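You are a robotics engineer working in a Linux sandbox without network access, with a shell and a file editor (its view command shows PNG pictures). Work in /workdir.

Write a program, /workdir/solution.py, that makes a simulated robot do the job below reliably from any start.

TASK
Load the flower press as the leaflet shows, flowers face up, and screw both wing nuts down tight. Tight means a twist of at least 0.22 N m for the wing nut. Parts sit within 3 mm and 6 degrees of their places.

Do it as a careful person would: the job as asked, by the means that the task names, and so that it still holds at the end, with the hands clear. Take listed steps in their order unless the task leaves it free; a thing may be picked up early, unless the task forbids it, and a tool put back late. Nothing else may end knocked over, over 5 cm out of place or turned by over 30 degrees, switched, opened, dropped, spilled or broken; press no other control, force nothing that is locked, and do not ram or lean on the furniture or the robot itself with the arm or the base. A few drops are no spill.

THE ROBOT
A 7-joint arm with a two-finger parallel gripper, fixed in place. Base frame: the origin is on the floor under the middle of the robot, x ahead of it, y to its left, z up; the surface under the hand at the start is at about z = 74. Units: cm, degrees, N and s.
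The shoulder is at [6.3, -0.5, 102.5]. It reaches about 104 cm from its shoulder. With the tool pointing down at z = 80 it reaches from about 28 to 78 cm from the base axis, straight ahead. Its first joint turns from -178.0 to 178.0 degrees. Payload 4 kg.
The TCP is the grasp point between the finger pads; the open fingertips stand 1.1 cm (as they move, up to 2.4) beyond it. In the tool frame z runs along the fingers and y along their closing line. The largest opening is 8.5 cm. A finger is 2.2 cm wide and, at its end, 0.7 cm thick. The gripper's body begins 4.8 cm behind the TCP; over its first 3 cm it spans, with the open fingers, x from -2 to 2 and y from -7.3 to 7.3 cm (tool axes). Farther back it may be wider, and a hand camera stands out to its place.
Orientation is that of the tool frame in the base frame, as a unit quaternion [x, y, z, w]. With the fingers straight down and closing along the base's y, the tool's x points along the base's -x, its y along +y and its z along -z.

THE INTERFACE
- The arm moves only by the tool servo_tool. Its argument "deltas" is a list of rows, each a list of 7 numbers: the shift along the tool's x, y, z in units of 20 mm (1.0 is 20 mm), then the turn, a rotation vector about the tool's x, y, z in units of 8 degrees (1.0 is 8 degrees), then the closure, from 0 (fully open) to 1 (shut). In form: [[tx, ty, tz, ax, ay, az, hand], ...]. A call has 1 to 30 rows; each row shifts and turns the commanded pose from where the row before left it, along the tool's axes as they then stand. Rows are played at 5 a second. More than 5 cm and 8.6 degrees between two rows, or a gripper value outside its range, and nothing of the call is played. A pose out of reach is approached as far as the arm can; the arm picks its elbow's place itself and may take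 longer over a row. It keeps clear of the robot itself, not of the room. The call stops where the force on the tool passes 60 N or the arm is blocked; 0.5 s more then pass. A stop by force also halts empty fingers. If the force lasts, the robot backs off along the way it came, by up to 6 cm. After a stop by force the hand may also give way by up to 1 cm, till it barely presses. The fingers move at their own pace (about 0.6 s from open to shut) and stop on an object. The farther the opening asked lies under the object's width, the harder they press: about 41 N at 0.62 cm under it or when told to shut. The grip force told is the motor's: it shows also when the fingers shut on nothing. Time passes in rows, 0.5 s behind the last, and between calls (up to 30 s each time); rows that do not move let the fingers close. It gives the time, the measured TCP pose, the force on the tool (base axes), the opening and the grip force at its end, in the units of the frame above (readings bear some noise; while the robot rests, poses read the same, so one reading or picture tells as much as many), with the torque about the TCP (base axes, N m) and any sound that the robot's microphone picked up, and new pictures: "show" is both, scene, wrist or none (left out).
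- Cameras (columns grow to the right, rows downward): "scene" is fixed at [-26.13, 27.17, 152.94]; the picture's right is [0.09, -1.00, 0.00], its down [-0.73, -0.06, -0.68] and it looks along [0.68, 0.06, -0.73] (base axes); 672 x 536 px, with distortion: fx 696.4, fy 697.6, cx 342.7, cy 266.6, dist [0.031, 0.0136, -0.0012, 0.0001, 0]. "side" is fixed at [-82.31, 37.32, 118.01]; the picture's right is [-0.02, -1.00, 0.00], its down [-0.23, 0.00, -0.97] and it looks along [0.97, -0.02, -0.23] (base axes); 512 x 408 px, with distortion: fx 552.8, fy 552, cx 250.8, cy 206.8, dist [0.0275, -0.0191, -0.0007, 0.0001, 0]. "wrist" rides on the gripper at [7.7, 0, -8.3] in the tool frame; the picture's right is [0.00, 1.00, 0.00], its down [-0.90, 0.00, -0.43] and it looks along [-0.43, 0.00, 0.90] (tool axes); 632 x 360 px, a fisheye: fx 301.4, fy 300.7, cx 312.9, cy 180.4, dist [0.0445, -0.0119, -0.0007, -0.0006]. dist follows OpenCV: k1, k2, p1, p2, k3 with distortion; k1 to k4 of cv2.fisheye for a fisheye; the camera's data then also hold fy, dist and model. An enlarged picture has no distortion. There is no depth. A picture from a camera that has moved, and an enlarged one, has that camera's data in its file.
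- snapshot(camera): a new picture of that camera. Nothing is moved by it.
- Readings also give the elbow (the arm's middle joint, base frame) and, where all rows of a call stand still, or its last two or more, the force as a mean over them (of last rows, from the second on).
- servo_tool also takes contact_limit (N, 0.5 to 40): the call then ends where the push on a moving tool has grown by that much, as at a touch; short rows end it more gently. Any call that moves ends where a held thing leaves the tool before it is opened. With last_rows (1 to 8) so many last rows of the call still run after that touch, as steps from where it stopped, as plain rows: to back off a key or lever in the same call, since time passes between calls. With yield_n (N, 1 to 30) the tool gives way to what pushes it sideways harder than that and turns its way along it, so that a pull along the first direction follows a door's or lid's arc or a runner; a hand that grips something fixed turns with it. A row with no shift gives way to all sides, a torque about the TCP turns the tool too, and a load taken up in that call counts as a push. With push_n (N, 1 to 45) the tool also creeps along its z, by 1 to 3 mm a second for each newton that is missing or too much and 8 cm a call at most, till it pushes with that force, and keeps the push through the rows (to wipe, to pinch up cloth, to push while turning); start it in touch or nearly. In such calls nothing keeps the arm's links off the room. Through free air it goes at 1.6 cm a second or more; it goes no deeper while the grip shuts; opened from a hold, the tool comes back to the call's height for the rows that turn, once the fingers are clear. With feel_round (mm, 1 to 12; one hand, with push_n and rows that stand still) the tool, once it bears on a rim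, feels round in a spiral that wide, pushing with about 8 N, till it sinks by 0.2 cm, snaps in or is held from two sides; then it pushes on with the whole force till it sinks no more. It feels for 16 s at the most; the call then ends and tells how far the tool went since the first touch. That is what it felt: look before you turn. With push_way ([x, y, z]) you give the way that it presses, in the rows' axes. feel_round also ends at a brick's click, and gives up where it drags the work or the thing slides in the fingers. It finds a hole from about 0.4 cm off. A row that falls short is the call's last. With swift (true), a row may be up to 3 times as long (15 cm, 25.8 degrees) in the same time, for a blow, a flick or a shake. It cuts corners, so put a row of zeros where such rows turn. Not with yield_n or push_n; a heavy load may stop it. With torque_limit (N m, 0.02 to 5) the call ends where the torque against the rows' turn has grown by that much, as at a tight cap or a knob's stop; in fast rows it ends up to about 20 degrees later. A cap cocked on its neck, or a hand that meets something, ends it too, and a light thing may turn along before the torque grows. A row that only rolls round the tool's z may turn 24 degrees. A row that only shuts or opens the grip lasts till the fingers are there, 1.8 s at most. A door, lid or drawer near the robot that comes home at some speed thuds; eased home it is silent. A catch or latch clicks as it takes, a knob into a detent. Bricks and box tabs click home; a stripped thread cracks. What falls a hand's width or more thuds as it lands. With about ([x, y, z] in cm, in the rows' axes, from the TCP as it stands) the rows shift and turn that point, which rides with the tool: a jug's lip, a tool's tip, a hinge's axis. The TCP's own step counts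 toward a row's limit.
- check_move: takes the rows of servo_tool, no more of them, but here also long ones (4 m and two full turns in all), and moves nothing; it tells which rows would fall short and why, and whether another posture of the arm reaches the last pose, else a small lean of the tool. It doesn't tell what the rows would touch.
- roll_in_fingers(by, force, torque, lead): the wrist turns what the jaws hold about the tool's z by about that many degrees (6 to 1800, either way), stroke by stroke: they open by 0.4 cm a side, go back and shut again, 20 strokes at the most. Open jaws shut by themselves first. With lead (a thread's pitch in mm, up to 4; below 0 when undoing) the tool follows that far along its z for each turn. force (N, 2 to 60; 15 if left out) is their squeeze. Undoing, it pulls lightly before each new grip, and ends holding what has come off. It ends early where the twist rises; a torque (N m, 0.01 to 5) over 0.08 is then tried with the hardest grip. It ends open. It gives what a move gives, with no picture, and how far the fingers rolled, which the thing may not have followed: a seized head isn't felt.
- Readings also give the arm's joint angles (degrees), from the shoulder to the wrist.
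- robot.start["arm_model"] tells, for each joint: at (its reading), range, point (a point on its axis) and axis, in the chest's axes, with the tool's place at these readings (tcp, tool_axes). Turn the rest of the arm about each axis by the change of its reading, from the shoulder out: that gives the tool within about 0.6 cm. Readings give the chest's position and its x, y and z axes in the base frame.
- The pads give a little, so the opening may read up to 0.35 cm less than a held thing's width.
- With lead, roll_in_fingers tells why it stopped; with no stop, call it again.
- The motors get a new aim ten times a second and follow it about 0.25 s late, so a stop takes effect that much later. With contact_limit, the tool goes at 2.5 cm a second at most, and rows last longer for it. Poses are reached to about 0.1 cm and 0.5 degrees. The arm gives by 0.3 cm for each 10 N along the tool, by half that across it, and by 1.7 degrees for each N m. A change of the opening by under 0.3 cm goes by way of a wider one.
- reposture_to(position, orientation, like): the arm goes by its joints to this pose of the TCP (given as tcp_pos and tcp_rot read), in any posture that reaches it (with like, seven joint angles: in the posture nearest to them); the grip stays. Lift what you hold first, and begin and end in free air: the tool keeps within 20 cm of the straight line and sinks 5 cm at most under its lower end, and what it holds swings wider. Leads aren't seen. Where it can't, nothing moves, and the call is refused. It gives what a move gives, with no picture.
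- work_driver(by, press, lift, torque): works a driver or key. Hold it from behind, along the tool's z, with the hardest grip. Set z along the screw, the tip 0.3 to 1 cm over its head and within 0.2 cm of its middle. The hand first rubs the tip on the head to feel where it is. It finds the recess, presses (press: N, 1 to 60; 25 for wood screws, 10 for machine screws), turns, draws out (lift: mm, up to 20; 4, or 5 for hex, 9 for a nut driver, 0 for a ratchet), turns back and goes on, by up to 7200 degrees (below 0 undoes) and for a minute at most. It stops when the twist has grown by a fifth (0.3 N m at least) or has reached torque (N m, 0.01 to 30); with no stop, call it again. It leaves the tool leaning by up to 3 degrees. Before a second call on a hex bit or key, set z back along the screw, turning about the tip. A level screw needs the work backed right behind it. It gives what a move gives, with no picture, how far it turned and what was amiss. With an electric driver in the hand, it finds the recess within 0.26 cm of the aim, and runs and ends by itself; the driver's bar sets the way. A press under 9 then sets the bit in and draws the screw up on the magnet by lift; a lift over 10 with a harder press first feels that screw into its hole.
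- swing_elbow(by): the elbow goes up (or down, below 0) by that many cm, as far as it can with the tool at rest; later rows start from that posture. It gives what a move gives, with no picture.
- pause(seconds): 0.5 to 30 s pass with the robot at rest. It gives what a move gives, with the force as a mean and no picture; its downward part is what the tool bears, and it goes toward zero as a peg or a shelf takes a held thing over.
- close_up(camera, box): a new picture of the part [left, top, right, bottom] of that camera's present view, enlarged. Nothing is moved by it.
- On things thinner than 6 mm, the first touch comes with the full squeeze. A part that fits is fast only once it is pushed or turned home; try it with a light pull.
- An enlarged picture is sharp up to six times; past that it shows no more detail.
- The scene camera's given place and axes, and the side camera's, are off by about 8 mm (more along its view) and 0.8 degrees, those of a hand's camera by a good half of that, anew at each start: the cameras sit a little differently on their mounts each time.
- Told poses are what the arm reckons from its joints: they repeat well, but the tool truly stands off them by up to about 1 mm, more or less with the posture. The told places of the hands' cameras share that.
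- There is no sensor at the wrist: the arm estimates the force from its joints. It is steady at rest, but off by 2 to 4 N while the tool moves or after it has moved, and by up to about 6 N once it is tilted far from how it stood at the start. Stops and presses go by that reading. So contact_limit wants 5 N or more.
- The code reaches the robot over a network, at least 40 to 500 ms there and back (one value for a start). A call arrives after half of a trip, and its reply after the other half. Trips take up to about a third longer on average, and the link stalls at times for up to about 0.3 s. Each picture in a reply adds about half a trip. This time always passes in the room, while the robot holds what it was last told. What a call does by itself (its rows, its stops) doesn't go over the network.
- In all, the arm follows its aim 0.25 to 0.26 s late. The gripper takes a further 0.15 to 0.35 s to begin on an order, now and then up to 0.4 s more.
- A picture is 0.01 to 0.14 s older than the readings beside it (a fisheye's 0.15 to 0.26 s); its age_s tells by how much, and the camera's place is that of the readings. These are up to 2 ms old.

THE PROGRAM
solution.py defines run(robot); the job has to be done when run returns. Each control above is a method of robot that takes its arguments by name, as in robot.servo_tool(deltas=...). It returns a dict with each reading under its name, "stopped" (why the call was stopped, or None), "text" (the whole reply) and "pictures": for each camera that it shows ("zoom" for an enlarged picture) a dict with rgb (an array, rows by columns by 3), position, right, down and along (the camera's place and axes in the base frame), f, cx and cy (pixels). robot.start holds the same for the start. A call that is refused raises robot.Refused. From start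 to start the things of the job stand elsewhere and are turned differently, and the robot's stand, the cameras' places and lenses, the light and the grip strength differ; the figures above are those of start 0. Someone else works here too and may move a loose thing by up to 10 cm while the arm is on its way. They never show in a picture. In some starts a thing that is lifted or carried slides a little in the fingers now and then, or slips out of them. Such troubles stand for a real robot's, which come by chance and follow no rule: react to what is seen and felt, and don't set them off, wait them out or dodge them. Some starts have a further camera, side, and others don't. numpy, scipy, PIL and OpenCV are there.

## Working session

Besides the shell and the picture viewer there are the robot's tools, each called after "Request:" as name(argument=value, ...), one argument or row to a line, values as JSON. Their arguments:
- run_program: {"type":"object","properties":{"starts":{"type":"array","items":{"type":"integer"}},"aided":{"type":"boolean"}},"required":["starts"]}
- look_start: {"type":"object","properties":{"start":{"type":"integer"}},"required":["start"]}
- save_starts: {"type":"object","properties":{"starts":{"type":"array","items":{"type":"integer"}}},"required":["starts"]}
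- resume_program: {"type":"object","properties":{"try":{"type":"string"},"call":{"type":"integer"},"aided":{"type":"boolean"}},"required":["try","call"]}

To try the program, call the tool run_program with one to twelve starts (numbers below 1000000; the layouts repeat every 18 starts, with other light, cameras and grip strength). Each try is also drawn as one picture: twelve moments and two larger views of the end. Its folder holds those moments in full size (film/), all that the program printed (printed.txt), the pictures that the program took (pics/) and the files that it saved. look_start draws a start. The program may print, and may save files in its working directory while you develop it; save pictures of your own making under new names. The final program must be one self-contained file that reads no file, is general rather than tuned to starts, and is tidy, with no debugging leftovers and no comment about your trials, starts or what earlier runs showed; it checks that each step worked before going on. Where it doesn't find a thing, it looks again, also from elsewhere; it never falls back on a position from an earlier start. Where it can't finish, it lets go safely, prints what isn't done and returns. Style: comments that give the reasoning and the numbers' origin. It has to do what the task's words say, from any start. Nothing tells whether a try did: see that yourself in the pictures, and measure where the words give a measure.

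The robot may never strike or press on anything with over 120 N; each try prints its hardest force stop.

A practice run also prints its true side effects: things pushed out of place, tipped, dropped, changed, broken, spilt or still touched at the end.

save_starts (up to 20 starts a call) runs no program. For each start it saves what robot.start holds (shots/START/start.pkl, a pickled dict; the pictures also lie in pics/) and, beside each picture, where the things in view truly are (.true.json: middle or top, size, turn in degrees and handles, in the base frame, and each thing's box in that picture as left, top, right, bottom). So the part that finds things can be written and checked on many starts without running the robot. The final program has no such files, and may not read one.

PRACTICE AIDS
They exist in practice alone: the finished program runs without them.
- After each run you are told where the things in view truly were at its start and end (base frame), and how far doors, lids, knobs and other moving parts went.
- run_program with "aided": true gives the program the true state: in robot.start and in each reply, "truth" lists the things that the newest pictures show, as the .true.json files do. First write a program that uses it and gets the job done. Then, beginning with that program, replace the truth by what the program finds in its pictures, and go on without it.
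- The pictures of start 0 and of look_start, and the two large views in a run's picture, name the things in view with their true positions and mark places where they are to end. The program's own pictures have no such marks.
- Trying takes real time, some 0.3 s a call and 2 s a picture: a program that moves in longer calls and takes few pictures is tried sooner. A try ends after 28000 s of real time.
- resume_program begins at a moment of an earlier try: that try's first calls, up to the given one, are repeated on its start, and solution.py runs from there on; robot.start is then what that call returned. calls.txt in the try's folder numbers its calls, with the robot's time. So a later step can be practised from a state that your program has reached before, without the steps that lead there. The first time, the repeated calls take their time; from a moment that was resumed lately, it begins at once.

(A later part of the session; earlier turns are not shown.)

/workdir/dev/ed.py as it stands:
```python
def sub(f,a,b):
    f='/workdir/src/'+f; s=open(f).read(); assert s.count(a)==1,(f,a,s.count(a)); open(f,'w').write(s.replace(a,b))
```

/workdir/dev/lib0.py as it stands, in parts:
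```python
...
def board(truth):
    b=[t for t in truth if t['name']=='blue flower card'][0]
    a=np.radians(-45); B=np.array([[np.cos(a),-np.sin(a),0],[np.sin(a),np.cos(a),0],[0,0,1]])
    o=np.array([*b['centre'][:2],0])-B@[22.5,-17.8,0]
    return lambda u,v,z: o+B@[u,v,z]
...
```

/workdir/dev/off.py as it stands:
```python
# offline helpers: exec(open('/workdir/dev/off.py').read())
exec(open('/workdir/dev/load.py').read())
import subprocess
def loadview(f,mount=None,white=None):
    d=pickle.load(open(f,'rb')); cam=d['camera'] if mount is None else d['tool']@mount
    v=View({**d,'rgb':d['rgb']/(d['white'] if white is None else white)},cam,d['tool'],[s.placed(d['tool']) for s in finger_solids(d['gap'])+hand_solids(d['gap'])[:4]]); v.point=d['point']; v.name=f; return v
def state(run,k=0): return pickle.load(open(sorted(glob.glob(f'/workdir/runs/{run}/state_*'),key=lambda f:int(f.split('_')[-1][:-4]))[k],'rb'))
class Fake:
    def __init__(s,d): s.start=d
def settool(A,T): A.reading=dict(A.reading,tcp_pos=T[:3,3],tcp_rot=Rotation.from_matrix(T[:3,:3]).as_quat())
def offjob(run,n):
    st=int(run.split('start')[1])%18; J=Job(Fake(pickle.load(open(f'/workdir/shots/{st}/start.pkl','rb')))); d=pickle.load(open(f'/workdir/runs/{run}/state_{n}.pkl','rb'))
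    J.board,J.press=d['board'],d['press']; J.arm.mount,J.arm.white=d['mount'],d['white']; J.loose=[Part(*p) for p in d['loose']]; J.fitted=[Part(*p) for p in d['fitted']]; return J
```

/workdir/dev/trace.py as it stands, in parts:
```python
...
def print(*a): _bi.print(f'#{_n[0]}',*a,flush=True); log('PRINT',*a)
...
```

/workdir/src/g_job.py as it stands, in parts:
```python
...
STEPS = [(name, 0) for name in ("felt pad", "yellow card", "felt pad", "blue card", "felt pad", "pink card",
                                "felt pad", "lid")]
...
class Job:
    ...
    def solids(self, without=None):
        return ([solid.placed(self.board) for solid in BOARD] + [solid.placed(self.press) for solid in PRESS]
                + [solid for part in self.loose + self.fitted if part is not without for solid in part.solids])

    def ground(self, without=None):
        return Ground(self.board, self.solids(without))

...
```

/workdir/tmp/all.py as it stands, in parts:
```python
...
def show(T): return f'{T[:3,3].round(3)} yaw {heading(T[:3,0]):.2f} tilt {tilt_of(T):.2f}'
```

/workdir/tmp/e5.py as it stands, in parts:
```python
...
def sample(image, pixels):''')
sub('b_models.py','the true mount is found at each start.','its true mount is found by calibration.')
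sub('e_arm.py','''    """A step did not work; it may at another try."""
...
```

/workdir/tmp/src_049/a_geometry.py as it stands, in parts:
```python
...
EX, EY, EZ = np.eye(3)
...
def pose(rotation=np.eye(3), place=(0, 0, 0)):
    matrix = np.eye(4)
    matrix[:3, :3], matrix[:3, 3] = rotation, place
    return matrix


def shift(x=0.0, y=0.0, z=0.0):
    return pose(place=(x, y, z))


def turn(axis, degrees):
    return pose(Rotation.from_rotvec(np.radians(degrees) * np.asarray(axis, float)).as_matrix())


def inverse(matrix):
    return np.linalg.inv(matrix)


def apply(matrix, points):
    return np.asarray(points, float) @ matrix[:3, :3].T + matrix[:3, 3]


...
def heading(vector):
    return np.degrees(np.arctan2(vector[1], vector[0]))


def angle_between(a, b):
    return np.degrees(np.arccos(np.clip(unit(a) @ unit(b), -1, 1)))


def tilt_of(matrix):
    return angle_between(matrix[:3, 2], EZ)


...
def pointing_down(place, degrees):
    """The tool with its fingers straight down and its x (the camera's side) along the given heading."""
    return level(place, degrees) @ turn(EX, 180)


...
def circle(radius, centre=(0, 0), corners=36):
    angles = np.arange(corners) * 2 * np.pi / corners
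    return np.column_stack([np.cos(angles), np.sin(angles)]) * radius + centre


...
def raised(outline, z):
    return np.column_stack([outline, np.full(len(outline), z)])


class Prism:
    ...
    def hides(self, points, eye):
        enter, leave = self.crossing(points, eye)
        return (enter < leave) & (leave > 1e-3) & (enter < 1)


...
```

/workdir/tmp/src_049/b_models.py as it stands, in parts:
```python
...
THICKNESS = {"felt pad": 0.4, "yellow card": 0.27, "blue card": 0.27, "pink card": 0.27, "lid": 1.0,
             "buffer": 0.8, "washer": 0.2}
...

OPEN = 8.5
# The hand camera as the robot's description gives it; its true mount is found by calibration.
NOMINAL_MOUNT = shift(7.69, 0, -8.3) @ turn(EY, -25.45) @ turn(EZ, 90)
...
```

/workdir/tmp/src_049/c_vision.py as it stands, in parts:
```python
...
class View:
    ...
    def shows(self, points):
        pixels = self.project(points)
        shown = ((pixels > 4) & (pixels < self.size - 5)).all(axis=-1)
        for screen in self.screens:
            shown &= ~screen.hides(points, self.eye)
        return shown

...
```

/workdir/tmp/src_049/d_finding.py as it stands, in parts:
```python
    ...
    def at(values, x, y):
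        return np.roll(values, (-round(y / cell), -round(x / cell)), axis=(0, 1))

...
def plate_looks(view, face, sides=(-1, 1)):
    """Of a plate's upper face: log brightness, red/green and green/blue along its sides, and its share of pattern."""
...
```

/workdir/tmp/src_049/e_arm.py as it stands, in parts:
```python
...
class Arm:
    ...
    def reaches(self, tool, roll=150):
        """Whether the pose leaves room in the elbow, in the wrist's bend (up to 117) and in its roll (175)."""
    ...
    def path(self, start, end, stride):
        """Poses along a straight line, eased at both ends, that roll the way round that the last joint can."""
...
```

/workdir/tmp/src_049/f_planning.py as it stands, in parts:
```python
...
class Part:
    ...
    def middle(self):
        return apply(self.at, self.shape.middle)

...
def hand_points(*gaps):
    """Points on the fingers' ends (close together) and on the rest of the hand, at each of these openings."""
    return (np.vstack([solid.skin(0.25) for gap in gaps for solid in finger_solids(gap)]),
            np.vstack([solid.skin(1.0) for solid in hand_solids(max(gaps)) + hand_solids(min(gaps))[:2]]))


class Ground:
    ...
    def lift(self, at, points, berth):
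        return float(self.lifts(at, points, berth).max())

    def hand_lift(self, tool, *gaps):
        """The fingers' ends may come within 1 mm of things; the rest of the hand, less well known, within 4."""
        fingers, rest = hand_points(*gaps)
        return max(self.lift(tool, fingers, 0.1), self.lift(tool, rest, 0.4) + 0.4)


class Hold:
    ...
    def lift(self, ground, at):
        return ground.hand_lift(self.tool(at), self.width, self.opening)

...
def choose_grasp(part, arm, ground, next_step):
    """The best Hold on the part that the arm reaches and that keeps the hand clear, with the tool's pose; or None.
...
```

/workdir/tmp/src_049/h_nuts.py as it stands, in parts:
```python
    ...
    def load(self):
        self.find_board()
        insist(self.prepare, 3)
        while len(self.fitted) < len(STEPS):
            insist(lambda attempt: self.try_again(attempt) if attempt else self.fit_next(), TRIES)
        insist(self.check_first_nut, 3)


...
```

```bash
cd /workdir; cat dev/g.sh dev/c.sh dev/vm.py; for r in 050_start201 050_start204 050_start207 051_start216; do echo == $r; grep -E "GRASP none|DROPPED" runs/$r/trace.txt | tail -9 | cut -c1-170 | uniq | head -4; ls runs/$r | grep state | tr '\n' ' '; done; echo; grep -n "DROPPED" runs/051_start221/trace.txt; grep -n "PRINT" runs/051_start221/trace.txt
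```

```text
#!/bin/bash
# g.sh run regex [width]: filtered, compacted trace
grep -E "$2" /workdir/runs/$1/trace.txt | sed -e 's/  */ /g; s/\[ /[/g; s/ \]/]/g; s/PRINT Trying again/--/; s/ cpu.*//' | sed -E 's/([0-9]\.[0-9][0-9])[0-9]+/\1/g; s/(yaw -?[0-9]+)\.[0-9]+/\1/g; s/(tilt -?[0-9]+)\.[0-9]+/\1/g' | cut -c1-${3:-160}
#!/bin/bash
# c.sh run from to [width]: very compact trace
awk -v a="#$2 " -v b="#$3 " 'index($0,a){f=1} f{print} index($0,b){exit}' /workdir/runs/$1/trace.txt | grep -v "look r\|FIT.*best_pose\|^>>" | sed -e 's/  */ /g; s/\[ /[/g; s/ \]/]/g; s/\[.mean force.*//; s/ T\[[^]]*\]//; s/ j\[[^]]*\]//; s/ t[0-9.]* / /; s/; the commanded.*//; s/.push_way.: \[[^]]*\]//' | sed -E 's/([0-9]\.[0-9][0-9])[0-9]+/\1/g' | cut -c1-${4:-150}
# vm.py run cols width n... : montage of saved views -> tmp/m.png
import sys,pickle,cv2,numpy as np
run,c,w=sys.argv[1],int(sys.argv[2]),int(sys.argv[3]); ims=[]
for n in sys.argv[4:]:
    im=pickle.load(open(f'/workdir/runs/{run}/views/{int(n):04d}.pkl','rb'))['rgb'][:,:,::-1]; im=cv2.resize(im,(w,w),interpolation=cv2.INTER_AREA); cv2.putText(im,n,(4,14),0,.5,(0,255,255)); ims.append(im)
ims+=[ims[0]*0]*(-len(ims)%c); cv2.imwrite('/workdir/tmp/m.png',np.vstack([np.hstack(ims[i:i+c]) for i in range(0,len(ims),c)]))
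== 050_start201
DROPPED wing nut 15 16 [5.925 0.369 8.177] yaw -24.01 tilt 0.12
GRASP none [2.477 9.377 0.677] yaw 133.46 tilt 90.07
GRASP none [2.468 9.371 0.685] yaw 133.36 tilt 90.31
GRASP none [2.456 9.36  0.736] yaw 133.38 tilt 90.02
state_107.pkl state_126.pkl state_155.pkl state_175.pkl state_195.pkl state_213.pkl state_250.pkl state_274.pkl state_309.pkl state_328.pkl state_369.pkl state_406.pkl state_46.pkl state_463.pkl state_481.pkl state_518.pkl state_539.pkl state_582.pkl state_66.pkl state_683.pkl state_731.pkl state_755.pkl state_779.pkl state_804.pkl state_828.pkl state_852.pkl state_87.pkl state_877.pkl state_901.pkl == 050_start204
DROPPED washer 8 9 [-6.073 -0.52   8.209] yaw 39.45 tilt 0.32
GRASP none [-9.659 -2.15  -0.008] yaw 45.07 tilt 0.00
GRASP none [-9.664 -2.158  0.005] yaw 45.07 tilt 0.00
GRASP none [-9.741 -2.229  0.042] yaw 45.07 tilt 0.00
state_106.pkl state_128.pkl state_152.pkl state_175.pkl state_194.pkl state_217.pkl state_250.pkl state_270.pkl state_302.pkl state_320.pkl state_361.pkl state_385.pkl state_421.pkl state_445.pkl state_469.pkl state_47.pkl state_506.pkl state_532.pkl state_556.pkl state_65.pkl state_83.pkl == 050_start207
DROPPED wing nut 14 23 [-6.515  2.208  7.953] yaw -48.37 tilt 3.58
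GRASP none [-8.766  2.726  0.646] yaw -31.77 tilt 89.70
GRASP none [-8.759  2.76   0.682] yaw -32.03 tilt 89.92
GRASP none [-8.761  2.736  0.624] yaw -31.69 tilt 90.27
state_109.pkl state_132.pkl state_150.pkl state_168.pkl state_191.pkl state_210.pkl state_248.pkl state_269.pkl state_304.pkl state_350.pkl state_373.pkl state_411.pkl state_46.pkl state_476.pkl state_497.pkl state_532.pkl state_550.pkl state_595.pkl state_619.pkl state_647.pkl state_65.pkl state_671.pkl state_695.pkl state_731.pkl state_759.pkl state_783.pkl state_90.pkl == 051_start216
DROPPED pink card 16 16 [0.28  0.127 8.118] yaw -0.11 tilt 0.34
GRASP none [0.157 3.712 2.009] yaw -0.44 tilt 44.81
GRASP none [0.151 3.711 1.887] yaw -0.55 tilt 44.36
GRASP none [0.152 3.731 1.98 ] yaw -0.53 tilt 44.89
state_128.pkl state_161.pkl state_185.pkl state_214.pkl state_243.pkl state_263.pkl state_293.pkl state_312.pkl state_326.pkl state_356.pkl state_375.pkl state_418.pkl state_438.pkl state_457.pkl state_46.pkl state_500.pkl state_520.pkl state_539.pkl state_76.pkl state_94.pkl 
128:DROPPED felt pad 10 16 [-3.259 -0.076  8.003] yaw -0.16 tilt 0.11
131:PRINT Trying again: the arm stopped short (None).
183:PRINT Trying again: there was no room to take the felt pad.
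227:PRINT Trying again: the felt pad is no longer where it was.
339:PRINT Trying again: there was no room to take the felt pad.
379:PRINT Trying again: there was no room to take the felt pad.
418:PRINT Trying again: there was no room to take the felt pad.
531:PRINT Trying again: there was no room to take the felt pad.
571:PRINT Trying again: there was no room to take the felt pad.
610:PRINT STOPPED there was no room to take the felt pad 0
612:PRINT end cpu 447
```

```bash
cd /workdir; cat src/c_vision.py; cat dev/vis.py dev/load.py
```

```text
# ---------------------------------------------------------------- pictures, and shapes fitted to their edges

SEEN = 0.6  # the share of its edges that a fit has to meet; a true one meets 0.75 or more, a chance one about 0.3


def sample(image, pixels):
    """The image's values at pixel places that are given as rows by columns by 2."""
    pixels = pixels.astype(np.float32)
    return cv2.remap(image, pixels[..., 0], pixels[..., 1], cv2.INTER_LINEAR, borderMode=cv2.BORDER_REPLICATE)


class View:
    """A picture without distortion, the pose of its camera, and the solids that may stand in front of things."""

    def __init__(self, picture, camera, tool=None, screens=()):
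        self.rgb = picture["rgb"].astype(np.float32)
        self.f, self.centre = picture["f"], np.array([picture["cx"], picture["cy"]])
        self.camera, self.tool, self.screens = camera, tool, list(screens)
        self.size = np.array(self.rgb.shape[1::-1])
        self.contrasts = {}

    @property
    def eye(self):
        return self.camera[:3, 3]

    def project(self, points):
        local = (points - self.eye) @ self.camera[:3, :3]
        return local[..., :2] / np.maximum(local[..., 2:], 0.1) * self.f + self.centre

    def ray(self, pixel):
        return self.camera[:3, :3] @ np.append((np.asarray(pixel) - self.centre) / self.f, 1)

    def on_level(self, pixel, z):
        ray = self.ray(pixel)
        return self.eye + ray * (z - self.eye[2]) / ray[2]

    def pixels_per_cm(self, point):
        return self.f / max((point - self.eye) @ self.camera[:3, 2], 1)

    def shows(self, points):
        pixels = self.project(points)
        shown = ((pixels > 4) & (pixels < self.size - 5)).all(axis=-1)
        for screen in self.screens:
            shown &= ~screen.hides(points, self.eye)
        return shown

    def contrast(self, blur):
        """Log brightness and two log colour ratios. Colour counts for more, as shadows hardly change it."""
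        if blur not in self.contrasts:
            r, g, b = np.moveaxis(np.log(cv2.GaussianBlur(self.rgb, (0, 0), blur) + 25), 2, 0)
            self.contrasts[blur] = np.dstack([(r + g + b) / 3, 2.5 * (r - g), 2.5 * (g - b)])
        return self.contrasts[blur]

    def edge_points(self, shape, at):
        """The shape's edge points that this view shows, and the normals of those edges in the picture."""
        index = shape.seen_from(apply(inverse(at), self.eye))
        index = index[self.shows(apply(at, shape.points[index]))]
        points = shape.points[index]
        along = self.project(apply(at, points + 0.01 * shape.tangents[index])) - self.project(apply(at, points))
        return points, unit(along[:, ::-1] * [1, -1])


def nudged(shape, steps):
    """Poses for rows of (x, y, z in cm, turns about x, y, z in degrees), about the shape's middle."""
    steps = np.atleast_2d(steps)
    poses = np.tile(np.eye(4), (len(steps), 1, 1))
    poses[:, :3, :3] = Rotation.from_rotvec(np.radians(steps[:, 3:])).as_matrix()
    poses[:, :3, 3] = shape.middle + steps[:, :3] - poses[:, :3, :3] @ shape.middle
    return poses


def moved(poses, points):
    return np.einsum("kij,nj->kni", poses[:, :3, :3], points) + poses[:, None, :3, 3]


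def search(shape, at, view, spans, step, possible=lambda poses: True):
    """The possible pose within +-spans (as in nudged) whose edges lie best on the picture's, tried every step cm."""
    points, normals = view.edge_points(shape, at)
    if len(points) < 12:
        return at
    strides = [step] * 3 + [np.degrees(step / shape.radius)] * 3
    axes = [np.arange(-int(span / stride), int(span / stride) + 1) * stride for span, stride in zip(spans, strides)]
    poses = at @ nudged(shape, np.array(list(itertools.product(*axes))))
    blur = round(max(1.0, 0.4 * step * view.pixels_per_cm(at[:3, 3])), 1)
    image, scores = view.contrast(blur), []
    for some in np.array_split(poses, len(poses) // 2000 + 1):
        pixels = view.project(moved(some, points))
        change = sample(image, pixels + 1.2 * blur * normals) - sample(image, pixels - 1.2 * blur * normals)
        scores.append(np.tanh(np.linalg.norm(change, axis=2) / 0.4).mean(axis=1))
    return poses[np.argmax(np.concatenate(scores) * possible(poses))]


def edge_offsets(view, pixels, normals, reach):
    """For each pixel, how far along its normal the likeliest edge within reach lies, and how plain that is."""
    steps = np.arange(-np.ceil(reach) - 3, np.ceil(reach) + 3.1, 0.5)
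    lines = pixels[:, None] + steps[:, None] * normals[:, None]
    along = (normals[:, ::-1] * [1, -1])[:, None]

    def slope(image):
        profile = sum(sample(image, lines + aside * along) for aside in (-1.5, 0, 1.5)) / 3
        return np.linalg.norm(profile[:, 4:] - profile[:, :-4], axis=2)

    strength, plain, steps = slope(view.contrast(0.8)), slope(view.rgb), steps[2:-2]
    peaks = (strength >= np.roll(strength, 1, axis=1)) & (strength >= np.roll(strength, -1, axis=1))
    merit = peaks * np.sqrt(strength) * np.exp(-0.7 * (steps / reach) ** 2) * (np.abs(steps) <= reach)
    best = merit.argmax(axis=1)
    # The logarithm pulls an edge toward its dark side, so its exact place is taken from the plain values.
    weights = plain ** 3 * (np.abs(steps - steps[best][:, None]) <= 1.5) + 1e-9
    rows = np.arange(len(best))
    return (weights * steps).sum(axis=1) / weights.sum(axis=1), strength[rows, best] * (merit[rows, best] > 0)


def best_of(fits):
    """Of several (pose, share), the one that fits best."""
    return max(fits, key=lambda entry: entry[1])


def fit(shape, at, views, reach, spread):
    """Draws the shape onto the views' edges from up to reach cm off; spread says how free it is (as in nudged).

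    Returns the pose and the share of the shape's edges in sight that were met within about a pixel.
    """
    spread = np.asarray(spread, float)
    probes = nudged(shape, np.vstack([np.zeros(6), np.diag(spread) * 1e-3]))
    total, share = np.zeros(6), 0.0
    for stage in (1, 0.7, 0.5, 0.35, 0.25, 0.15, 0, 0):
        slopes, offsets, weights, limits = [], [], [], []
        for view in views:
            points, normals = view.edge_points(shape, at)
            if len(points):
                pixels = view.project(moved(at @ probes, points))
                limit = max(3.0, stage * reach * view.pixels_per_cm(at[:3, 3]))
                offset, strength = edge_offsets(view, pixels[0], normals, limit)
                slopes.append(((pixels[1:] - pixels[0]) * normals).sum(axis=2).T * 1e3)
                offsets.append(offset)
                weights.append(np.clip((strength - 0.03) / 0.12, 0, 1))  # grain alone gives about 0.03
                limits.append(np.full(len(points), limit))
        if sum(map(len, offsets)) < 12:
            return at, 0.0
        slopes, offsets, weights, limits = map(np.concatenate, (slopes, offsets, weights, limits))
        step = np.zeros(6)
        for _ in range(5):
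            weighted = slopes.T * weights / (1 + ((offsets - slopes @ step) / (0.3 * limits)) ** 2) ** 2
            step = np.linalg.solve(weighted @ slopes + 4 * np.eye(6), weighted @ offsets - 4 * total)
        total += step
        at = at @ nudged(shape, step * spread)[0]
        share = np.mean((np.abs(offsets - slopes @ step) < 1.5) & (weights > 0.25))
    return at, share
def draw(view,items,crop=None):
    im=np.ascontiguousarray(view.rgb[:,:,::-1].clip(0,255).astype(np.uint8))
    for shape,at,col in items:
        pts,_=view.edge_points(shape,at)
        for u in view.project(apply(at,pts)): cv2.circle(im,tuple((u*8).round().astype(int).tolist()),8,col,-1,cv2.LINE_AA,3)
    return im
def wire(im,view,solids,col=(0,255,0)):
    for s in solids:
        for a,b,_,_ in s.edges():
            P=np.array([a,b])
            if (((P-view.eye)@view.camera[:3,2])<.5).any(): continue
            p=view.project(P).clip(-5000,5000).round().astype(int); cv2.line(im,tuple(p[0].tolist()),tuple(p[1].tolist()),col,1)
    return im
def sheet(ims,name,cols=4,w=480):
    ims=[cv2.resize(i,(w,int(w*i.shape[0]/i.shape[1])),interpolation=cv2.INTER_AREA) for i in ims]
    h=max(i.shape[0] for i in ims); ims=[np.pad(i,((0,h-i.shape[0]),(0,0),(0,0))) for i in ims]
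    ims+=[ims[0]*0]*(-len(ims)%cols)
    cv2.imwrite(name,np.vstack([np.hstack(ims[k:k+cols]) for k in range(0,len(ims),cols)]))
def show(T): return f'{T[:3,3].round(3)} yaw {heading(T[:3,0]):.2f} tilt {tilt_of(T):.2f}'
import glob,pickle,time,sys,json
_src=''.join(open(f).read() for f in sorted(glob.glob('/workdir/src/*.py'))+['/workdir/dev/vis.py'])
open('/workdir/tmp/all.py','w').write(_src)
exec(compile(_src,'/workdir/tmp/all.py','exec'))
np.set_printoptions(precision=3,suppress=True,linewidth=170)
sys.path.insert(0,'/workdir/tmp')
```

```bash
cd /workdir; sed -n 128,420p runs/051_start221/trace.txt | grep -E "PRINT|TRUE|FOUND|GRASP|FIT.*(take|look_in)|stopped in|>> (lay|take)" | sed -e 's/  */ /g; s/\[ /[/g; s/ \]/]/g' | cut -c1-190 | head -50; ls runs/051_start221 | grep -E "state|fallen" | tr '\n' ' '
```

```text
PRINT Trying again: the arm stopped short (None).
FIT 58 look_in_hand felt pad share 0.17 at [-3.302 -0.104 9.993] yaw -0.79 tilt 0.72 moved [-0.011 0.011 -0.001] [0.6 0.1 -0.6]
>> lay_down cpu 74
 #58 t154.5 _play n=16 p[44.1, 44.66, 86.13] F[0.3, 1.9, -1.3] T[-0.22, -0.01, -0.02] gap 6.33 12.6 j[4, 74, 0, 58, 84] stopped in row 11: the force on the tool passed its limit at 86 N (the
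!! lay_down: the arm stopped short (stopped in row 11: the force on the tool passed its limit at 86 N (the readings are from after the stop); the commanded pose is now the measured one)
!! free_hand: the arm stopped short (stopped in row 11: the force on the tool passed its limit at 86 N (the readings are from after the stop); the commanded pose is now the measured one)
 #59 t156.0 _play n=30 {'contact_limit': 7} p[44.22, 44.71, 86.08] F[0.0, 0.5, 0.3] T[-0.12, -0.18, -0.01] gap 6.33 9.3 j[4, 74, 0, 58, 84] stopped in row 4: the force on the tool changed by
 #60 t157.3 _play n=1 p[44.25, 44.61, 86.09] F[1.0, 1.2, -0.7] T[-0.15, -0.03, 0.0] gap 6.33 3.9 j[4, 74, 0, 58, 84] stopped in row 1: the held thing left the tool; the commanded pose is now
TRUE felt pad [-16. -0.6 7.6] yaw 180.0 tilt 90
FOUND felt pad [-13.3 14.1 1.4] 217] yaw 0.26 tilt 27.99 [70, 82]
>> take cpu 106
GRASP none [-13.266 14.206 1.217] yaw 0.26 tilt 27.99
PRINT Trying again: there was no room to take the felt pad.
TRUE felt pad [-16. -0.6 7.6] yaw 180.0 tilt 90
FOUND felt pad [2.8 12.5 2.6] 69] yaw 18.56 tilt 25.05 [89, 101]
>> take cpu 148
GRASP felt pad w 5.01 open 6.11 tool [-3.162 10.392 6.376] yaw -164.91 tilt 165.20 roll -116 in hand [-5.067 -0.028 5.406] yaw -180.00 tilt 140.31 next 0.0
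FIT 63 take felt pad share 0.16 at [2.623 12.455 2.383] yaw 18.02 tilt 25.19 moved [-0.06 0.084 0.014] [-0.2 0.1 -0.5]
FIT 64 take felt pad share 0.17 at [2.422 12.56 2.405] yaw 18.49 tilt 24.73 moved [0.037 -0.013 -0.01] [0.1 -0.3 -0.1]
PRINT Trying again: the felt pad is no longer where it was.
TRUE felt pad [-16. -0.6 7.6] yaw 180.0 tilt 90
FOUND felt pad [-5.7 14.1 1.3] 091] yaw 0.37 tilt 15.08 [112, 124]
>> take cpu 195
GRASP none [-5.695 14.166 1.091] yaw 0.37 tilt 15.08
PRINT Trying again: there was no room to take the felt pad.
TRUE felt pad [-16. -0.6 7.6] yaw 180.0 tilt 90
FOUND felt pad [-13.5 14.3 1.2] 999] yaw 3.86 tilt 29.56 [156, 168]
>> take cpu 240
GRASP none [-13.499 14.346 0.999] yaw 3.86 tilt 29.56
PRINT Trying again: there was no room to take the felt pad.
TRUE felt pad [-16. -0.6 7.6] yaw 180.0 tilt 90
FOUND felt pad [1.2 15. -0.4] 22] yaw -7.11 tilt 12.30 [175, 187]
>> take cpu 285
GRASP none [1.273 14.978 -0.622] yaw -7.11 tilt 12.30
PRINT Trying again: there was no room to take the felt pad.
fallen_101.pkl fallen_148.pkl fallen_168.pkl fallen_187.pkl fallen_230.pkl fallen_250.pkl fallen_269.pkl fallen_82.pkl state_101.pkl state_148.pkl state_168.pkl state_187.pkl state_230.pkl state_250.pkl state_269.pkl state_46.pkl state_82.pkl 
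```

```bash
cd /workdir; sed -n 118,140p runs/051_start221/trace.txt | sed -e 's/  */ /g; s/\[ /[/g; s/ \]/]/g' | cut -c1-200; ls runs/051_start221/views | head -30 | tail -12 | tr '\n' ' '; python3 dev/vm.py 051_start221 3 420 $(ls runs/051_start221/views | sed 's/.pkl//' | awk '$1>47 && $1<75' | head -6)
```

```text
 #49 look r=8.908223567907019
FIT 56 take felt pad share 0.93 at [-22.469 -1.771 0.833] yaw -0.01 tilt 0.01 moved [0.051 -0.012 0.014] [-0. 0. -0.]
FIT 57 take felt pad share 0.93 at [-22.469 -1.771 0.833] yaw -0.01 tilt 0.01 moved [0.051 -0.012 -0.056] [-0. 0. -0.]
 #50 t138.7 _play n=12 {'contact_limit': 7} p[39.74, 46.79, 77.81] F[1.2, 0.6, -0.8] T[-0.02, 0.1, -0.05] gap 6.12 0.2 j[2, 77, -2, 51, 83] ['mean force: [0.97, 0.37, -0.6]']
 #51 t139.9 _play n=3 p[39.75, 46.82, 77.68] F[-0.2, 1.3, -1.2] T[-0.13, -0.12, -0.05] gap 6.12 0.1 j[2, 77, -2, 51, 83] ['mean force: [-0.02, 1.19, -1.14]']
 #52 t141.1 _play n=1 p[39.74, 46.82, 77.68] F[-0.3, 1.5, -1.2] T[-0.15, -0.14, -0.04] gap 4.99 6.3 j[2, 77, -2, 51, 83] ['mean force: [-0.24, 1.48, -1.21]']
 #53 t142.7 _play n=5 p[39.83, 46.77, 79.14] F[-0.1, 0.5, -1.8] T[0.0, -0.2, -0.11] gap 4.99 6.3 j[2, 76, -2, 53, 83] ['mean force: [-0.08, 0.21, -1.52]']
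>> thread_on 0 cpu 72
 #54 t146.8 follow n=15 p[54.57, 34.35, 84.85] F[-0.4, 1.4, -1.0] T[-0.13, -0.13, -0.02] gap 5.73 0.1 j[3, 69, -3, 62, 102] ['mean force: [-0.42, 1.32, -1.72]']
 #55 t148.6 _play n=3 p[54.54, 34.45, 84.85] F[0.5, 0.8, -1.7] T[-0.02, 0.0, 0.0] gap 5.04 6.0 j[3, 69, -3, 62, 101] ['mean force: [0.52, 0.87, -1.58]']
DROPPED felt pad 10 16 [-3.259 -0.076 8.003] yaw -0.16 tilt 0.11
!! thread_on: the arm stopped short (None)
!! fit_next: the arm stopped short (None)
PRINT Trying again: the arm stopped short (None).
>> try_again 1 cpu 73
>> free_hand cpu 73
 #56 t150.6 _play n=7 p[54.5, 34.45, 86.84] F[-0.6, 0.7, -2.6] T[-0.04, -0.07, -0.07] gap 5.04 6.0 j[3, 68, -2, 65, 101] ['mean force: [-0.87, 0.75, -2.38]']
 #57 look r=9
FIT 58 look_in_hand felt pad share 0.17 at [-3.302 -0.104 9.993] yaw -0.79 tilt 0.72 moved [-0.011 0.011 -0.001] [0.6 0.1 -0.6]
>> lay_down cpu 74
 #58 t154.5 _play n=16 p[44.1, 44.66, 86.13] F[0.3, 1.9, -1.3] T[-0.22, -0.01, -0.02] gap 6.33 12.6 j[4, 74, 0, 58, 84] stopped in row 11: the force on the tool passed its limit at 86 N (the readings 
!! lay_down: the arm stopped short (stopped in row 11: the force on the tool passed its limit at 86 N (the readings are from after the stop); the commanded pose is now the measured one)
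!! free_hand: the arm stopped short (stopped in row 11: the force on the tool passed its limit at 86 N (the readings are from after the stop); the commanded pose is now the measured one)
0040.pkl 0042.pkl 0044.pkl 0046.pkl 0049.pkl 0057.pkl 0066.pkl 0070.pkl 0072.pkl 0074.pkl 0076.pkl 0078.pkl 
```

View /workdir/tmp/m.png

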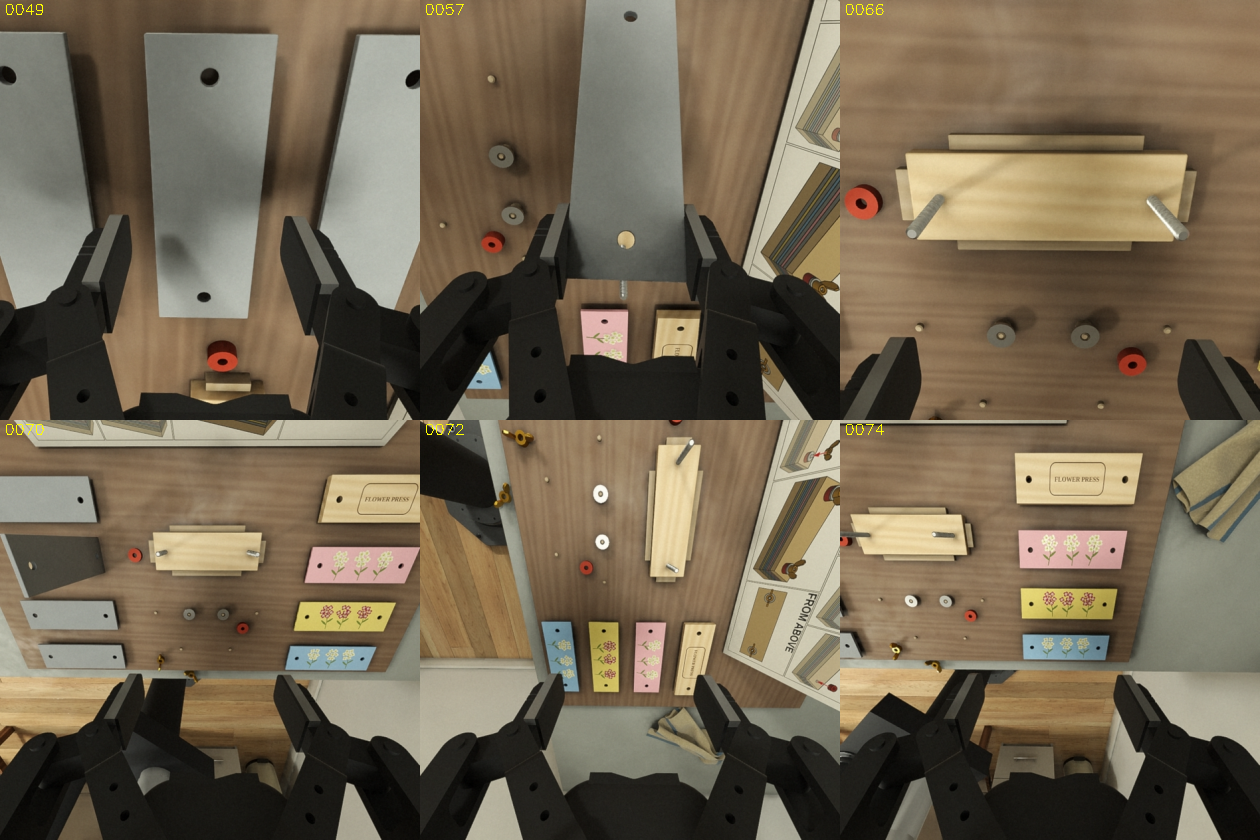

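```bash
cd /workdir; cat dev/ed.py; cat >> src/f_planning.py <<'EOF'


def choose_push(part, arm, ground):
    """The tool's poses at the start and the end of a push toward more room, and the part's shift; or None."""
    skin = np.vstack([solid.skin(0.3) for solid in part.solids])
    foot, top = np.append(part.middle[:2], skin[:, 2].min()), skin[:, 2].max()
    core = part.middle + 0.85 * (skin - part.middle)  # it may brush along what it lies against
    funnel = foot + np.vstack([raised(circle(radius, corners=24), max(0, radius - 3)) for radius in range(2, 10)])
    axes, hand = pose(ground.to_board[:3, :3].T), np.vstack(hand_points(SHUT))
    pushes = []
    for way, length in itertools.product(apply(axes, raised(circle(1, corners=24), 0)), (3, 6)):
        x, y, _ = apply(ground.to_board, foot + length * way)
        lifts = [ground.lift(shift(*done * way), core, 0) for done in np.arange(0, length + 0.1, 0.3)]
        if abs(x) < 30 and y > -18 and max(lifts) < max(lifts[0], 0) + 0.15:  # it stays well on the board
            pushes.append((ground.lifts(shift(*length * way), funnel, 0).clip(0).mean(), way, length))
    for _, way, length in sorted(pushes, key=lambda push: push[0]):
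        # A flat side of the fingers pushes more surely than a corner, and upright ones more than leaning ones.
        for lean, aside, spin in itertools.product((0, 20, -20, 40, -40), (0, 0.5, -0.5),
                                                   sorted(range(0, 360, 30), key=lambda spin: spin % 90 > 0)):
            tool = pointing_down((0, 0, 0), heading(way) + spin) @ turn(EY, lean)
            points = apply(tool, hand)
            nose = points[points[:, 2] < points[:, 2].min() + 0.01].mean(axis=0)
            points = points - nose + foot
            behind = (points[points[:, 2] < top + 0.3] @ way).max() - (skin @ way).min() + 0.3
            tool = shift(*foot - nose - behind * way + aside * np.cross(EZ, way) + 0.05 * EZ) @ tool
            line = [shift(*done * way) @ tool for done in np.linspace(0, length + 0.3, 8)]
            if all(ground.hand_lift(tool, SHUT) < 0 and arm.reaches(shift(z=3) @ tool) and arm.reaches(tool)
                   for tool in line):
                return line[0], line[-1], length * way
    return None
EOF
python3 - <<'EOF'
import sys; sys.path.insert(0,'/workdir/dev')
from ed import sub
sub('b_models.py',"OPEN = 8.5\n","OPEN, SHUT = 8.5, 0.3\n")
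EOF
cat > tmp/t1.py <<'EOF'
exec(open('/workdir/dev/off.py').read())
for run,n in (('050_start201',731),('050_start204',361),('050_start207',595),('051_start216',356)):
    J=offjob(run,n); name=STEPS[len(J.fitted)][0]
    part=min([p for p in J.loose if p.name==name],key=lambda p:np.linalg.norm(p.middle-J.press[:3,3]))
    rel=lambda T: show(inverse(J.board)@T)
    g=J.ground(part); sunk=g.lift(part.at,part.shape.corners,0)
    if abs(sunk)<.2: g.to_board=shift(z=sunk)@g.to_board
    print(run,name,rel(part.at),'z axis',(inverse(J.board)@part.at)[:3,2],'sunk',round(sunk,2))
    for k in range(3):
        t=time.time(); r=choose_grasp(part,J.arm,g,lambda h:0); print('  grasp',None if r is None else rel(r[1]),round(time.time()-t,1))
        if r: break
        t=time.time(); r=choose_push(part,J.arm,g)
        if r is None: print('  no push',time.time()-t); break
        print('  push',rel(r[0]),'->',rel(r[1]),round(time.time()-t,1)); part.at=shift(*r[2])@part.at
EOF
python3 tmp/t1.py
```

```text
def sub(f,a,b):
    f='/workdir/src/'+f; s=open(f).read(); assert s.count(a)==1,(f,a,s.count(a)); open(f,'w').write(s.replace(a,b))
050_start201 wing nut [2.477 9.377 0.677] yaw 133.46 tilt 90.07 z axis [ 0.726  0.688 -0.001] sunk -0.0
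  grasp None 0.3
  push [-0.049 10.563  2.686] yaw 75.00 tilt 160.00 -> [6.036 8.933 2.686] yaw 75.00 tilt 160.00 0.8
  grasp [8.999 8.512 2.284] yaw 43.44 tilt 180.00 0.1
050_start204 washer [-9.659 -2.15  -0.008] yaw 45.07 tilt 0.00 z axis [0. 0. 1.] sunk 0.01
  grasp None 1.4
  no push 1.544978380203247
050_start207 wing nut [-8.766  2.726  0.646] yaw -31.77 tilt 89.70 z axis [-0.528 -0.849  0.005] sunk 0.02
  grasp None 0.2
  push [-10.357  -1.796   2.581] yaw 30.00 tilt 140.00 -> [-10.357   1.504   2.581] yaw 30.00 tilt 140.00 1.5
  grasp None 0.1
  push [-6.273  5.747  2.436] yaw 105.00 tilt 180.00 -> [-12.358   4.116   2.436] yaw 105.00 tilt 180.00 0.0
  grasp [-15.274   3.027   2.301] yaw 58.14 tilt 180.00 0.1
051_start216 pink card [0.157 3.712 2.009] yaw -0.44 tilt 44.81 z axis [0.006 0.705 0.709] sunk -0.24
  grasp None 5.6
  push [-6.117 -9.276  2.838] yaw -0.00 tilt 140.00 -> [-4.467 -6.418  2.838] yaw -0.00 tilt 140.00 0.6
  grasp None 2.9
  push [-8.105  6.405  2.693] yaw 0.00 tilt 180.00 -> [-1.805  6.405  2.693] yaw 0.00 tilt 180.00 0.1
  grasp None 2.7
  push [29.654  0.511  2.838] yaw 165.00 tilt 140.00 -> [26.466  1.366  2.838] yaw 165.00 tilt 140.00 0.1
```

```bash
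cd /workdir; cat > tmp/t2.py <<'EOF'
exec(open('/workdir/dev/off.py').read())
J=offjob('050_start204',361); rel=lambda T: show(inverse(J.board)@T)
for p in J.loose+J.fitted[-3:]: print(p.name,rel(p.at))
EOF
python3 tmp/t2.py; grep -n "GRASP none" -B14 runs/050_start204/trace.txt | grep "look r" | head -2; python3 dev/vm.py 050_start204 2 450 359 361
```

```text
washer [ 2.827 -9.467  0.931] yaw 45.07 tilt 0.00
wing nut [-9.262 -5.673  0.013] yaw 62.68 tilt 0.00
wing nut [  7.243 -18.352   0.015] yaw -0.96 tilt 0.00
washer [-9.659 -2.15  -0.008] yaw 45.07 tilt 0.00
lid [-0.064 -0.01   3.81 ] yaw -0.29 tilt 0.00
buffer [-5.927  0.01   4.81 ] yaw -0.29 tilt 0.00
buffer [ 5.888 -0.042  4.81 ] yaw -0.29 tilt 0.00
807-   #421 look r=3.5
1017-   #506 look r=3.5
```

View /workdir/tmp/m.png

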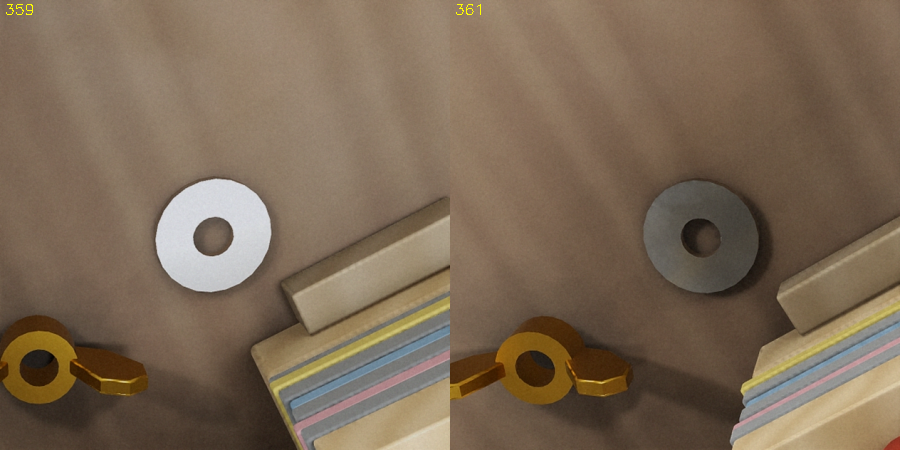

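```bash
cd /workdir; python3 - <<'EOF'
s=open('src/f_planning.py').read()
s=s[:s.index('def choose_push')]+'''def push_starts(part, skin, way, arm):
    """Poses of the shut fingers, 3 mm behind the part and low over what it lies on, to push it this way."""
    fingers, foot, across = hand_points(SHUT)[0], np.append(part.middle[:2], skin[:, 2].min()), np.cross(EZ, way)
    asides = [aside for aside in (0, 0.4, -0.4, 0.8, -0.8, 1.4, -1.4) if abs(aside) < np.ptp(skin @ across) / 2]
    # A flat side of the fingers pushes more surely than a corner, and upright ones more than leaning ones.
    for lean, spin in itertools.product((0, 15, -15, 30, -30), sorted(range(0, 360, 30), key=lambda a: a % 90 > 0)):
        tool = pointing_down((0, 0, 0), heading(way) + spin) @ turn(EY, lean)
        points = apply(tool, fingers)
        nose = points[points[:, 2] < points[:, 2].min() + 0.01].mean(axis=0)
        tool, points = shift(*foot - nose + 0.05 * EZ) @ tool, points - nose + foot
        front = (points[points[:, 2] < skin[:, 2].max()] @ way).max()
        for aside in asides if arm.reaches(tool) else []:
            rear = (skin[np.abs((skin - foot) @ across - aside) < 1.3] @ way).min()
            yield shift(*aside * across + (rear - front - 0.3) * way) @ tool


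def choose_push(part, arm, ground, ground_with_part):
    """The push that gives a part the most room, as the tool's pose at its start and its shift; or None."""
    skin = np.vstack([solid.skin(0.3) for solid in part.solids])
    foot = np.append(part.middle[:2], skin[:, 2].min())
    core = part.middle + 0.85 * (skin - part.middle)  # it may brush along what it lies against
    funnel = foot + np.vstack([raised(circle(radius, corners=24), max(0, radius - 3)) for radius in range(2, 10)])
    pushes = []
    for way, length in itertools.product(raised(circle(1, corners=24), 0) @ ground.to_board[:3, :3], (2, 4, 6)):
        x, y, _ = apply(ground.to_board, foot + length * way)
        lifts = [ground.lift(shift(*done * way), core, 0) for done in np.arange(0, length, 0.3)]
        if abs(x) < 30 and y > -18 and max(lifts) < max(lifts[0], 0) + 0.15:  # it stays well on the board
            pushes.append((ground.lifts(shift(*length * way), funnel, 0).clip(0).mean(), way, length))
    for _, way, length in sorted(pushes, key=lambda push: push[0]):
        for start in push_starts(part, skin, way, arm):
            line = (shift(*done * way) @ start for done in range(length + 1))
            if ground_with_part.hand_lift(start, SHUT) < 0 and all(
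                    ground.hand_lift(tool, SHUT) < 0 and arm.reaches(tool) and arm.reaches(shift(z=4) @ tool)
                    for tool in line):
                return start, length * way
    return None
'''
open('src/f_planning.py','w').write(s)
EOF
cat > tmp/t1.py <<'EOF'
exec(open('/workdir/dev/off.py').read())
for run,n in (('050_start201',731),('050_start204',361),('050_start207',595),('051_start216',356)):
    J=offjob(run,n); name=STEPS[len(J.fitted)][0]
    part=min([p for p in J.loose if p.name==name],key=lambda p:np.linalg.norm(p.middle-J.press[:3,3]))
    rel=lambda T: show(inverse(J.board)@T)
    g=J.ground(part); sunk=g.lift(part.at,part.shape.corners,0)
    if abs(sunk)<.2: g.to_board=shift(z=sunk)@g.to_board
    print(run,name,rel(part.at),'z axis',(inverse(J.board)@part.at)[:3,2],'sunk',round(sunk,2))
    for k in range(4):
        t=time.time(); r=choose_grasp(part,J.arm,g,lambda h:0); print('  grasp',None if r is None else rel(r[1]),round(time.time()-t,1))
        if r: break
        g2=J.ground(); g2.to_board=g.to_board
        t=time.time(); r=choose_push(part,J.arm,g,g2)
        if r is None: print('  no push',time.time()-t); break
        print('  push',rel(r[0]),'->',r[1]@J.board[:3,:3],round(time.time()-t,1)); part.at=shift(*r[1])@part.at
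EOF
python3 tmp/t1.py
```

```text
050_start201 wing nut [2.477 9.377 0.677] yaw 133.46 tilt 90.07 z axis [ 0.726  0.688 -0.001] sunk -0.0
  grasp None 0.3
  push [-0.081 10.694  2.683] yaw 90.00 tilt 150.00 -> [ 5.196 -3.     0.   ] 0.1
  grasp [8.654 7.305 2.284] yaw 43.44 tilt 180.00 0.1
050_start204 washer [-9.659 -2.15  -0.008] yaw 45.07 tilt 0.00 z axis [0. 0. 1.] sunk 0.01
  grasp None 1.4
  push [-10.122   0.174   2.672] yaw -15.00 tilt 150.00 -> [-0.518 -1.932  0.   ] 1.7
  grasp [-10.778  -3.736   2.447] yaw -29.93 tilt 138.00 1.3
050_start207 wing nut [-8.766  2.726  0.646] yaw -31.77 tilt 89.70 z axis [-0.528 -0.849  0.005] sunk 0.02
  grasp None 0.2
  push [-9.068  5.062  2.436] yaw -30.00 tilt 180.00 -> [-3.    -5.196  0.   ] 0.8
  grasp [-12.479  -3.616   2.301] yaw 58.14 tilt 180.00 0.1
051_start216 pink card [0.157 3.712 2.009] yaw -0.44 tilt 44.81 z axis [0.006 0.705 0.709] sunk -0.24
  grasp None 5.5
  push [-9.834  5.207  2.693] yaw 90.00 tilt 180.00 -> [6. 0. 0.] 2.7
  grasp [9.361 4.119 2.988] yaw 179.56 tilt 159.19 3.7
```

```bash
cd /workdir; cat > tmp/t3.py <<'EOF'
exec(open('/workdir/dev/off.py').read())
import os
for f in sorted(glob.glob('/workdir/runs/0[2-5]*/fallen_*.pkl')):
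    d=pickle.load(open(f,'rb')); run=f.split('/')[-2]; n=int(f.split('_')[-1][:-4])
    if 'card' not in d['name'] or not os.path.exists(f'/workdir/runs/{run}/state_{n}.pkl') or not os.path.exists(f'/workdir/runs/{run}/views'): continue
    try: J=offjob(run,n)
    except Exception as e: print(run,e); continue
    part=[p for p in J.loose if p.name==d['name']][-1]
    face=part.at@shift(z=THICKNESS[part.name]); out=[]
    try: views=[loadview(f'/workdir/runs/{run}/views/{k:04d}.pkl') for k in d['views']]
    except Exception as e: continue
    pts=apply(face,raised(np.array(list(itertools.product((-4,0,4),(-1.4,1.4)))),0.1))
    for v in views:
        a=angle_between(v.eye-face[:3,3],face[:3,2]); hid=any(s.hides(pts,v.eye).any() for s in J.solids(part))
        if v.shows(pts).all() and a<70: out.append(f"{plate_looks(v,face)[3]:.2f}/{a:.0f}{'h' if hid else ''}")
    print(run[:12],n,part.name[:4],apply(inverse(J.board),part.middle).round(0),round(tilt_of(part.at)),[t['tilt'] for t in d['truth']][:1],' '.join(out))
EOF
python3 tmp/t3.py 2>&1 | tail -40
```

```text
021_start1 132 yell [21. -6.  1.] 4 [4] 0.10/38 0.10/31 0.10/15 0.10/10 0.10/57
021_start1 239 blue [18. -2.  1.] 0 [0] 0.10/31h 0.10/27h 0.10/3h 0.10/16h 0.10/55h
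021_start2 130 yell [12. -0.  4.] 22 [23] 0.10/47 0.10/43 0.10/9 0.10/11
021_start2 228 blue [ 1. -0.  7.] 0 [0] 0.10/3 0.10/14 0.10/36 0.10/45 0.10/16 0.10/47
021_start2 333 pink [17. -0.  1.] 0 [0] 0.10/29 0.10/26 0.10/5 0.10/18 0.10/54h
021_start5 171 blue [0. 0. 7.] 0 [0] 0.10/2 0.10/17 0.10/46 0.10/15 0.10/47
021_start5 276 pink [16.  0.  1.] 15 [14] 0.10/58h 0.10/29 0.10/18 0.10/35 0.10/33
021_start5 304 pink [16.  0.  1.] 14 [14] 0.10/32 0.10/39 0.10/28 0.10/39 0.10/58
021_start5 97 yell [ 26. -10.   1.] 0 [0] 0.10/43 0.10/37 0.10/20 0.10/9
021_start6 203 blue [ 20. -10.   1.] 0 [0] 0.10/37 0.10/30 0.10/16 0.10/11 0.10/57
021_start6 269 pink [13.  0.  4.] 29 [29] 0.10/51 0.10/51 0.10/23 0.10/30
050_start202 155 blue [ 21. -12.   1.] 13 [13] 0.10/59 0.10/25 0.10/34 0.10/38 0.10/47
050_start202 183 blue [ 21. -12.   1.] 13 [12] 0.10/40 0.10/30 0.10/27 0.10/23 0.10/56
051_start216 128 yell [20. -6.  1.] 16 [16] 0.10/42 0.10/32 0.10/24 0.10/18
051_start216 161 yell [10. -0.  5.] 28 [28] 0.10/42 0.10/39 0.10/11 0.10/19
051_start216 293 blue [17. -1.  1.] 0 [0] 0.10/55 0.10/16 0.10/4 0.10/26 0.10/30
051_start216 356 pink [0. 4. 2.] 45 [133] 0.00/52 0.00/64 0.00/61 0.00/69 0.00/64 0.00/62
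051_start216 375 pink [0. 4. 2.] 44 [133] 0.00/59 0.00/70 0.00/66
051_start216 418 pink [0. 4. 2.] 45 [133] 0.00/68 0.00/64 0.00/55 0.00/59 0.00/47
051_start216 438 pink [0. 4. 2.] 45 [133] 0.00/62 0.00/64 0.00/69 0.00/61 0.00/64 0.00/52
051_start216 457 pink [0. 4. 2.] 44 [133] 0.00/59 0.00/70 0.00/66
051_start216 500 pink [0. 4. 2.] 45 [133] 0.00/47 0.00/58 0.00/55 0.00/64 0.00/68
051_start216 520 pink [0. 4. 2.] 45 [133] 0.00/62 0.00/64 0.00/69 0.00/61 0.00/64 0.00/52
051_start216 539 pink [0. 4. 2.] 44 [133] 0.00/66 0.00/70 0.00/59
051_start224 127 yell [ 23. -10.   1.] 0 [0] 0.10/8 0.10/17 0.10/33 0.10/39
051_start224 228 blue [16.  2.  1.] 18 [19] 0.10/60 0.10/36 0.10/25 0.10/39 0.10/35
051_start224 259 blue [16.  3.  1.] 30 [151] 0.00/26 0.00/15 0.00/20 0.00/23 0.00/47
051_start224 316 blue [-0. -0.  4.] 14 [180] 0.02/36 0.00/51 0.00/42 0.00/17 0.00/4
051_start224 339 blue [-1. -0.  3.] 9 [180] 0.03/49h 0.01/41h 0.00/17h 0.01/34h 0.00/26h 0.00/10h 0.00/7h
051_start224 362 blue [-0. -0.  3.] 38 [180] 0.00/36h 0.00/57h 0.00/21h 0.00/30h 0.00/29h
051_start224 412 blue [-0.  0.  3.] 7 [180] 0.00/18 0.00/7 0.00/24 0.00/31 0.00/20 0.01/46 0.01/51
051_start224 438 blue [-0. -0.  3.] 29 [180] 0.00/50h 0.00/48h 0.00/22h 0.01/37h 0.00/37h 0.00/17h 0.00/31h
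051_start224 461 blue [-0. -0.  3.] 7 [180] 0.00/46h 0.00/37 0.00/22 0.02/42h 0.00/9
051_start228 196 blue [ 1. -0.  7.] 0 [0] 0.10/3 0.10/13 0.10/37 0.10/45 0.10/16 0.10/47
051_start228 308 pink [-16. -10.   1.] 2 [3] 0.10/30 0.08/51 0.10/21 0.10/17 0.10/20
051_start228 94 yell [1. 0. 7.] 0 [0] 0.10/3 0.10/14 0.10/36 0.10/45 0.10/17 0.10/47
051_start231 126 yell [19. -4.  1.] 0 [0] 0.10/34 0.10/27 0.10/3 0.10/10 0.10/56
051_start231 314 blue [-15.  -2.   2.] 7 [7] 0.10/34 0.07/60 0.10/28 0.10/2 0.10/14
051_start231 342 blue [-15.  -2.   2.] 7 [7] 0.10/40 0.10/63 0.10/37 0.10/11 0.10/18
051_start231 450 pink [3. 0. 6.] 21 [21] 0.10/13 0.10/27 0.10/53 0.10/62 0.10/29
```

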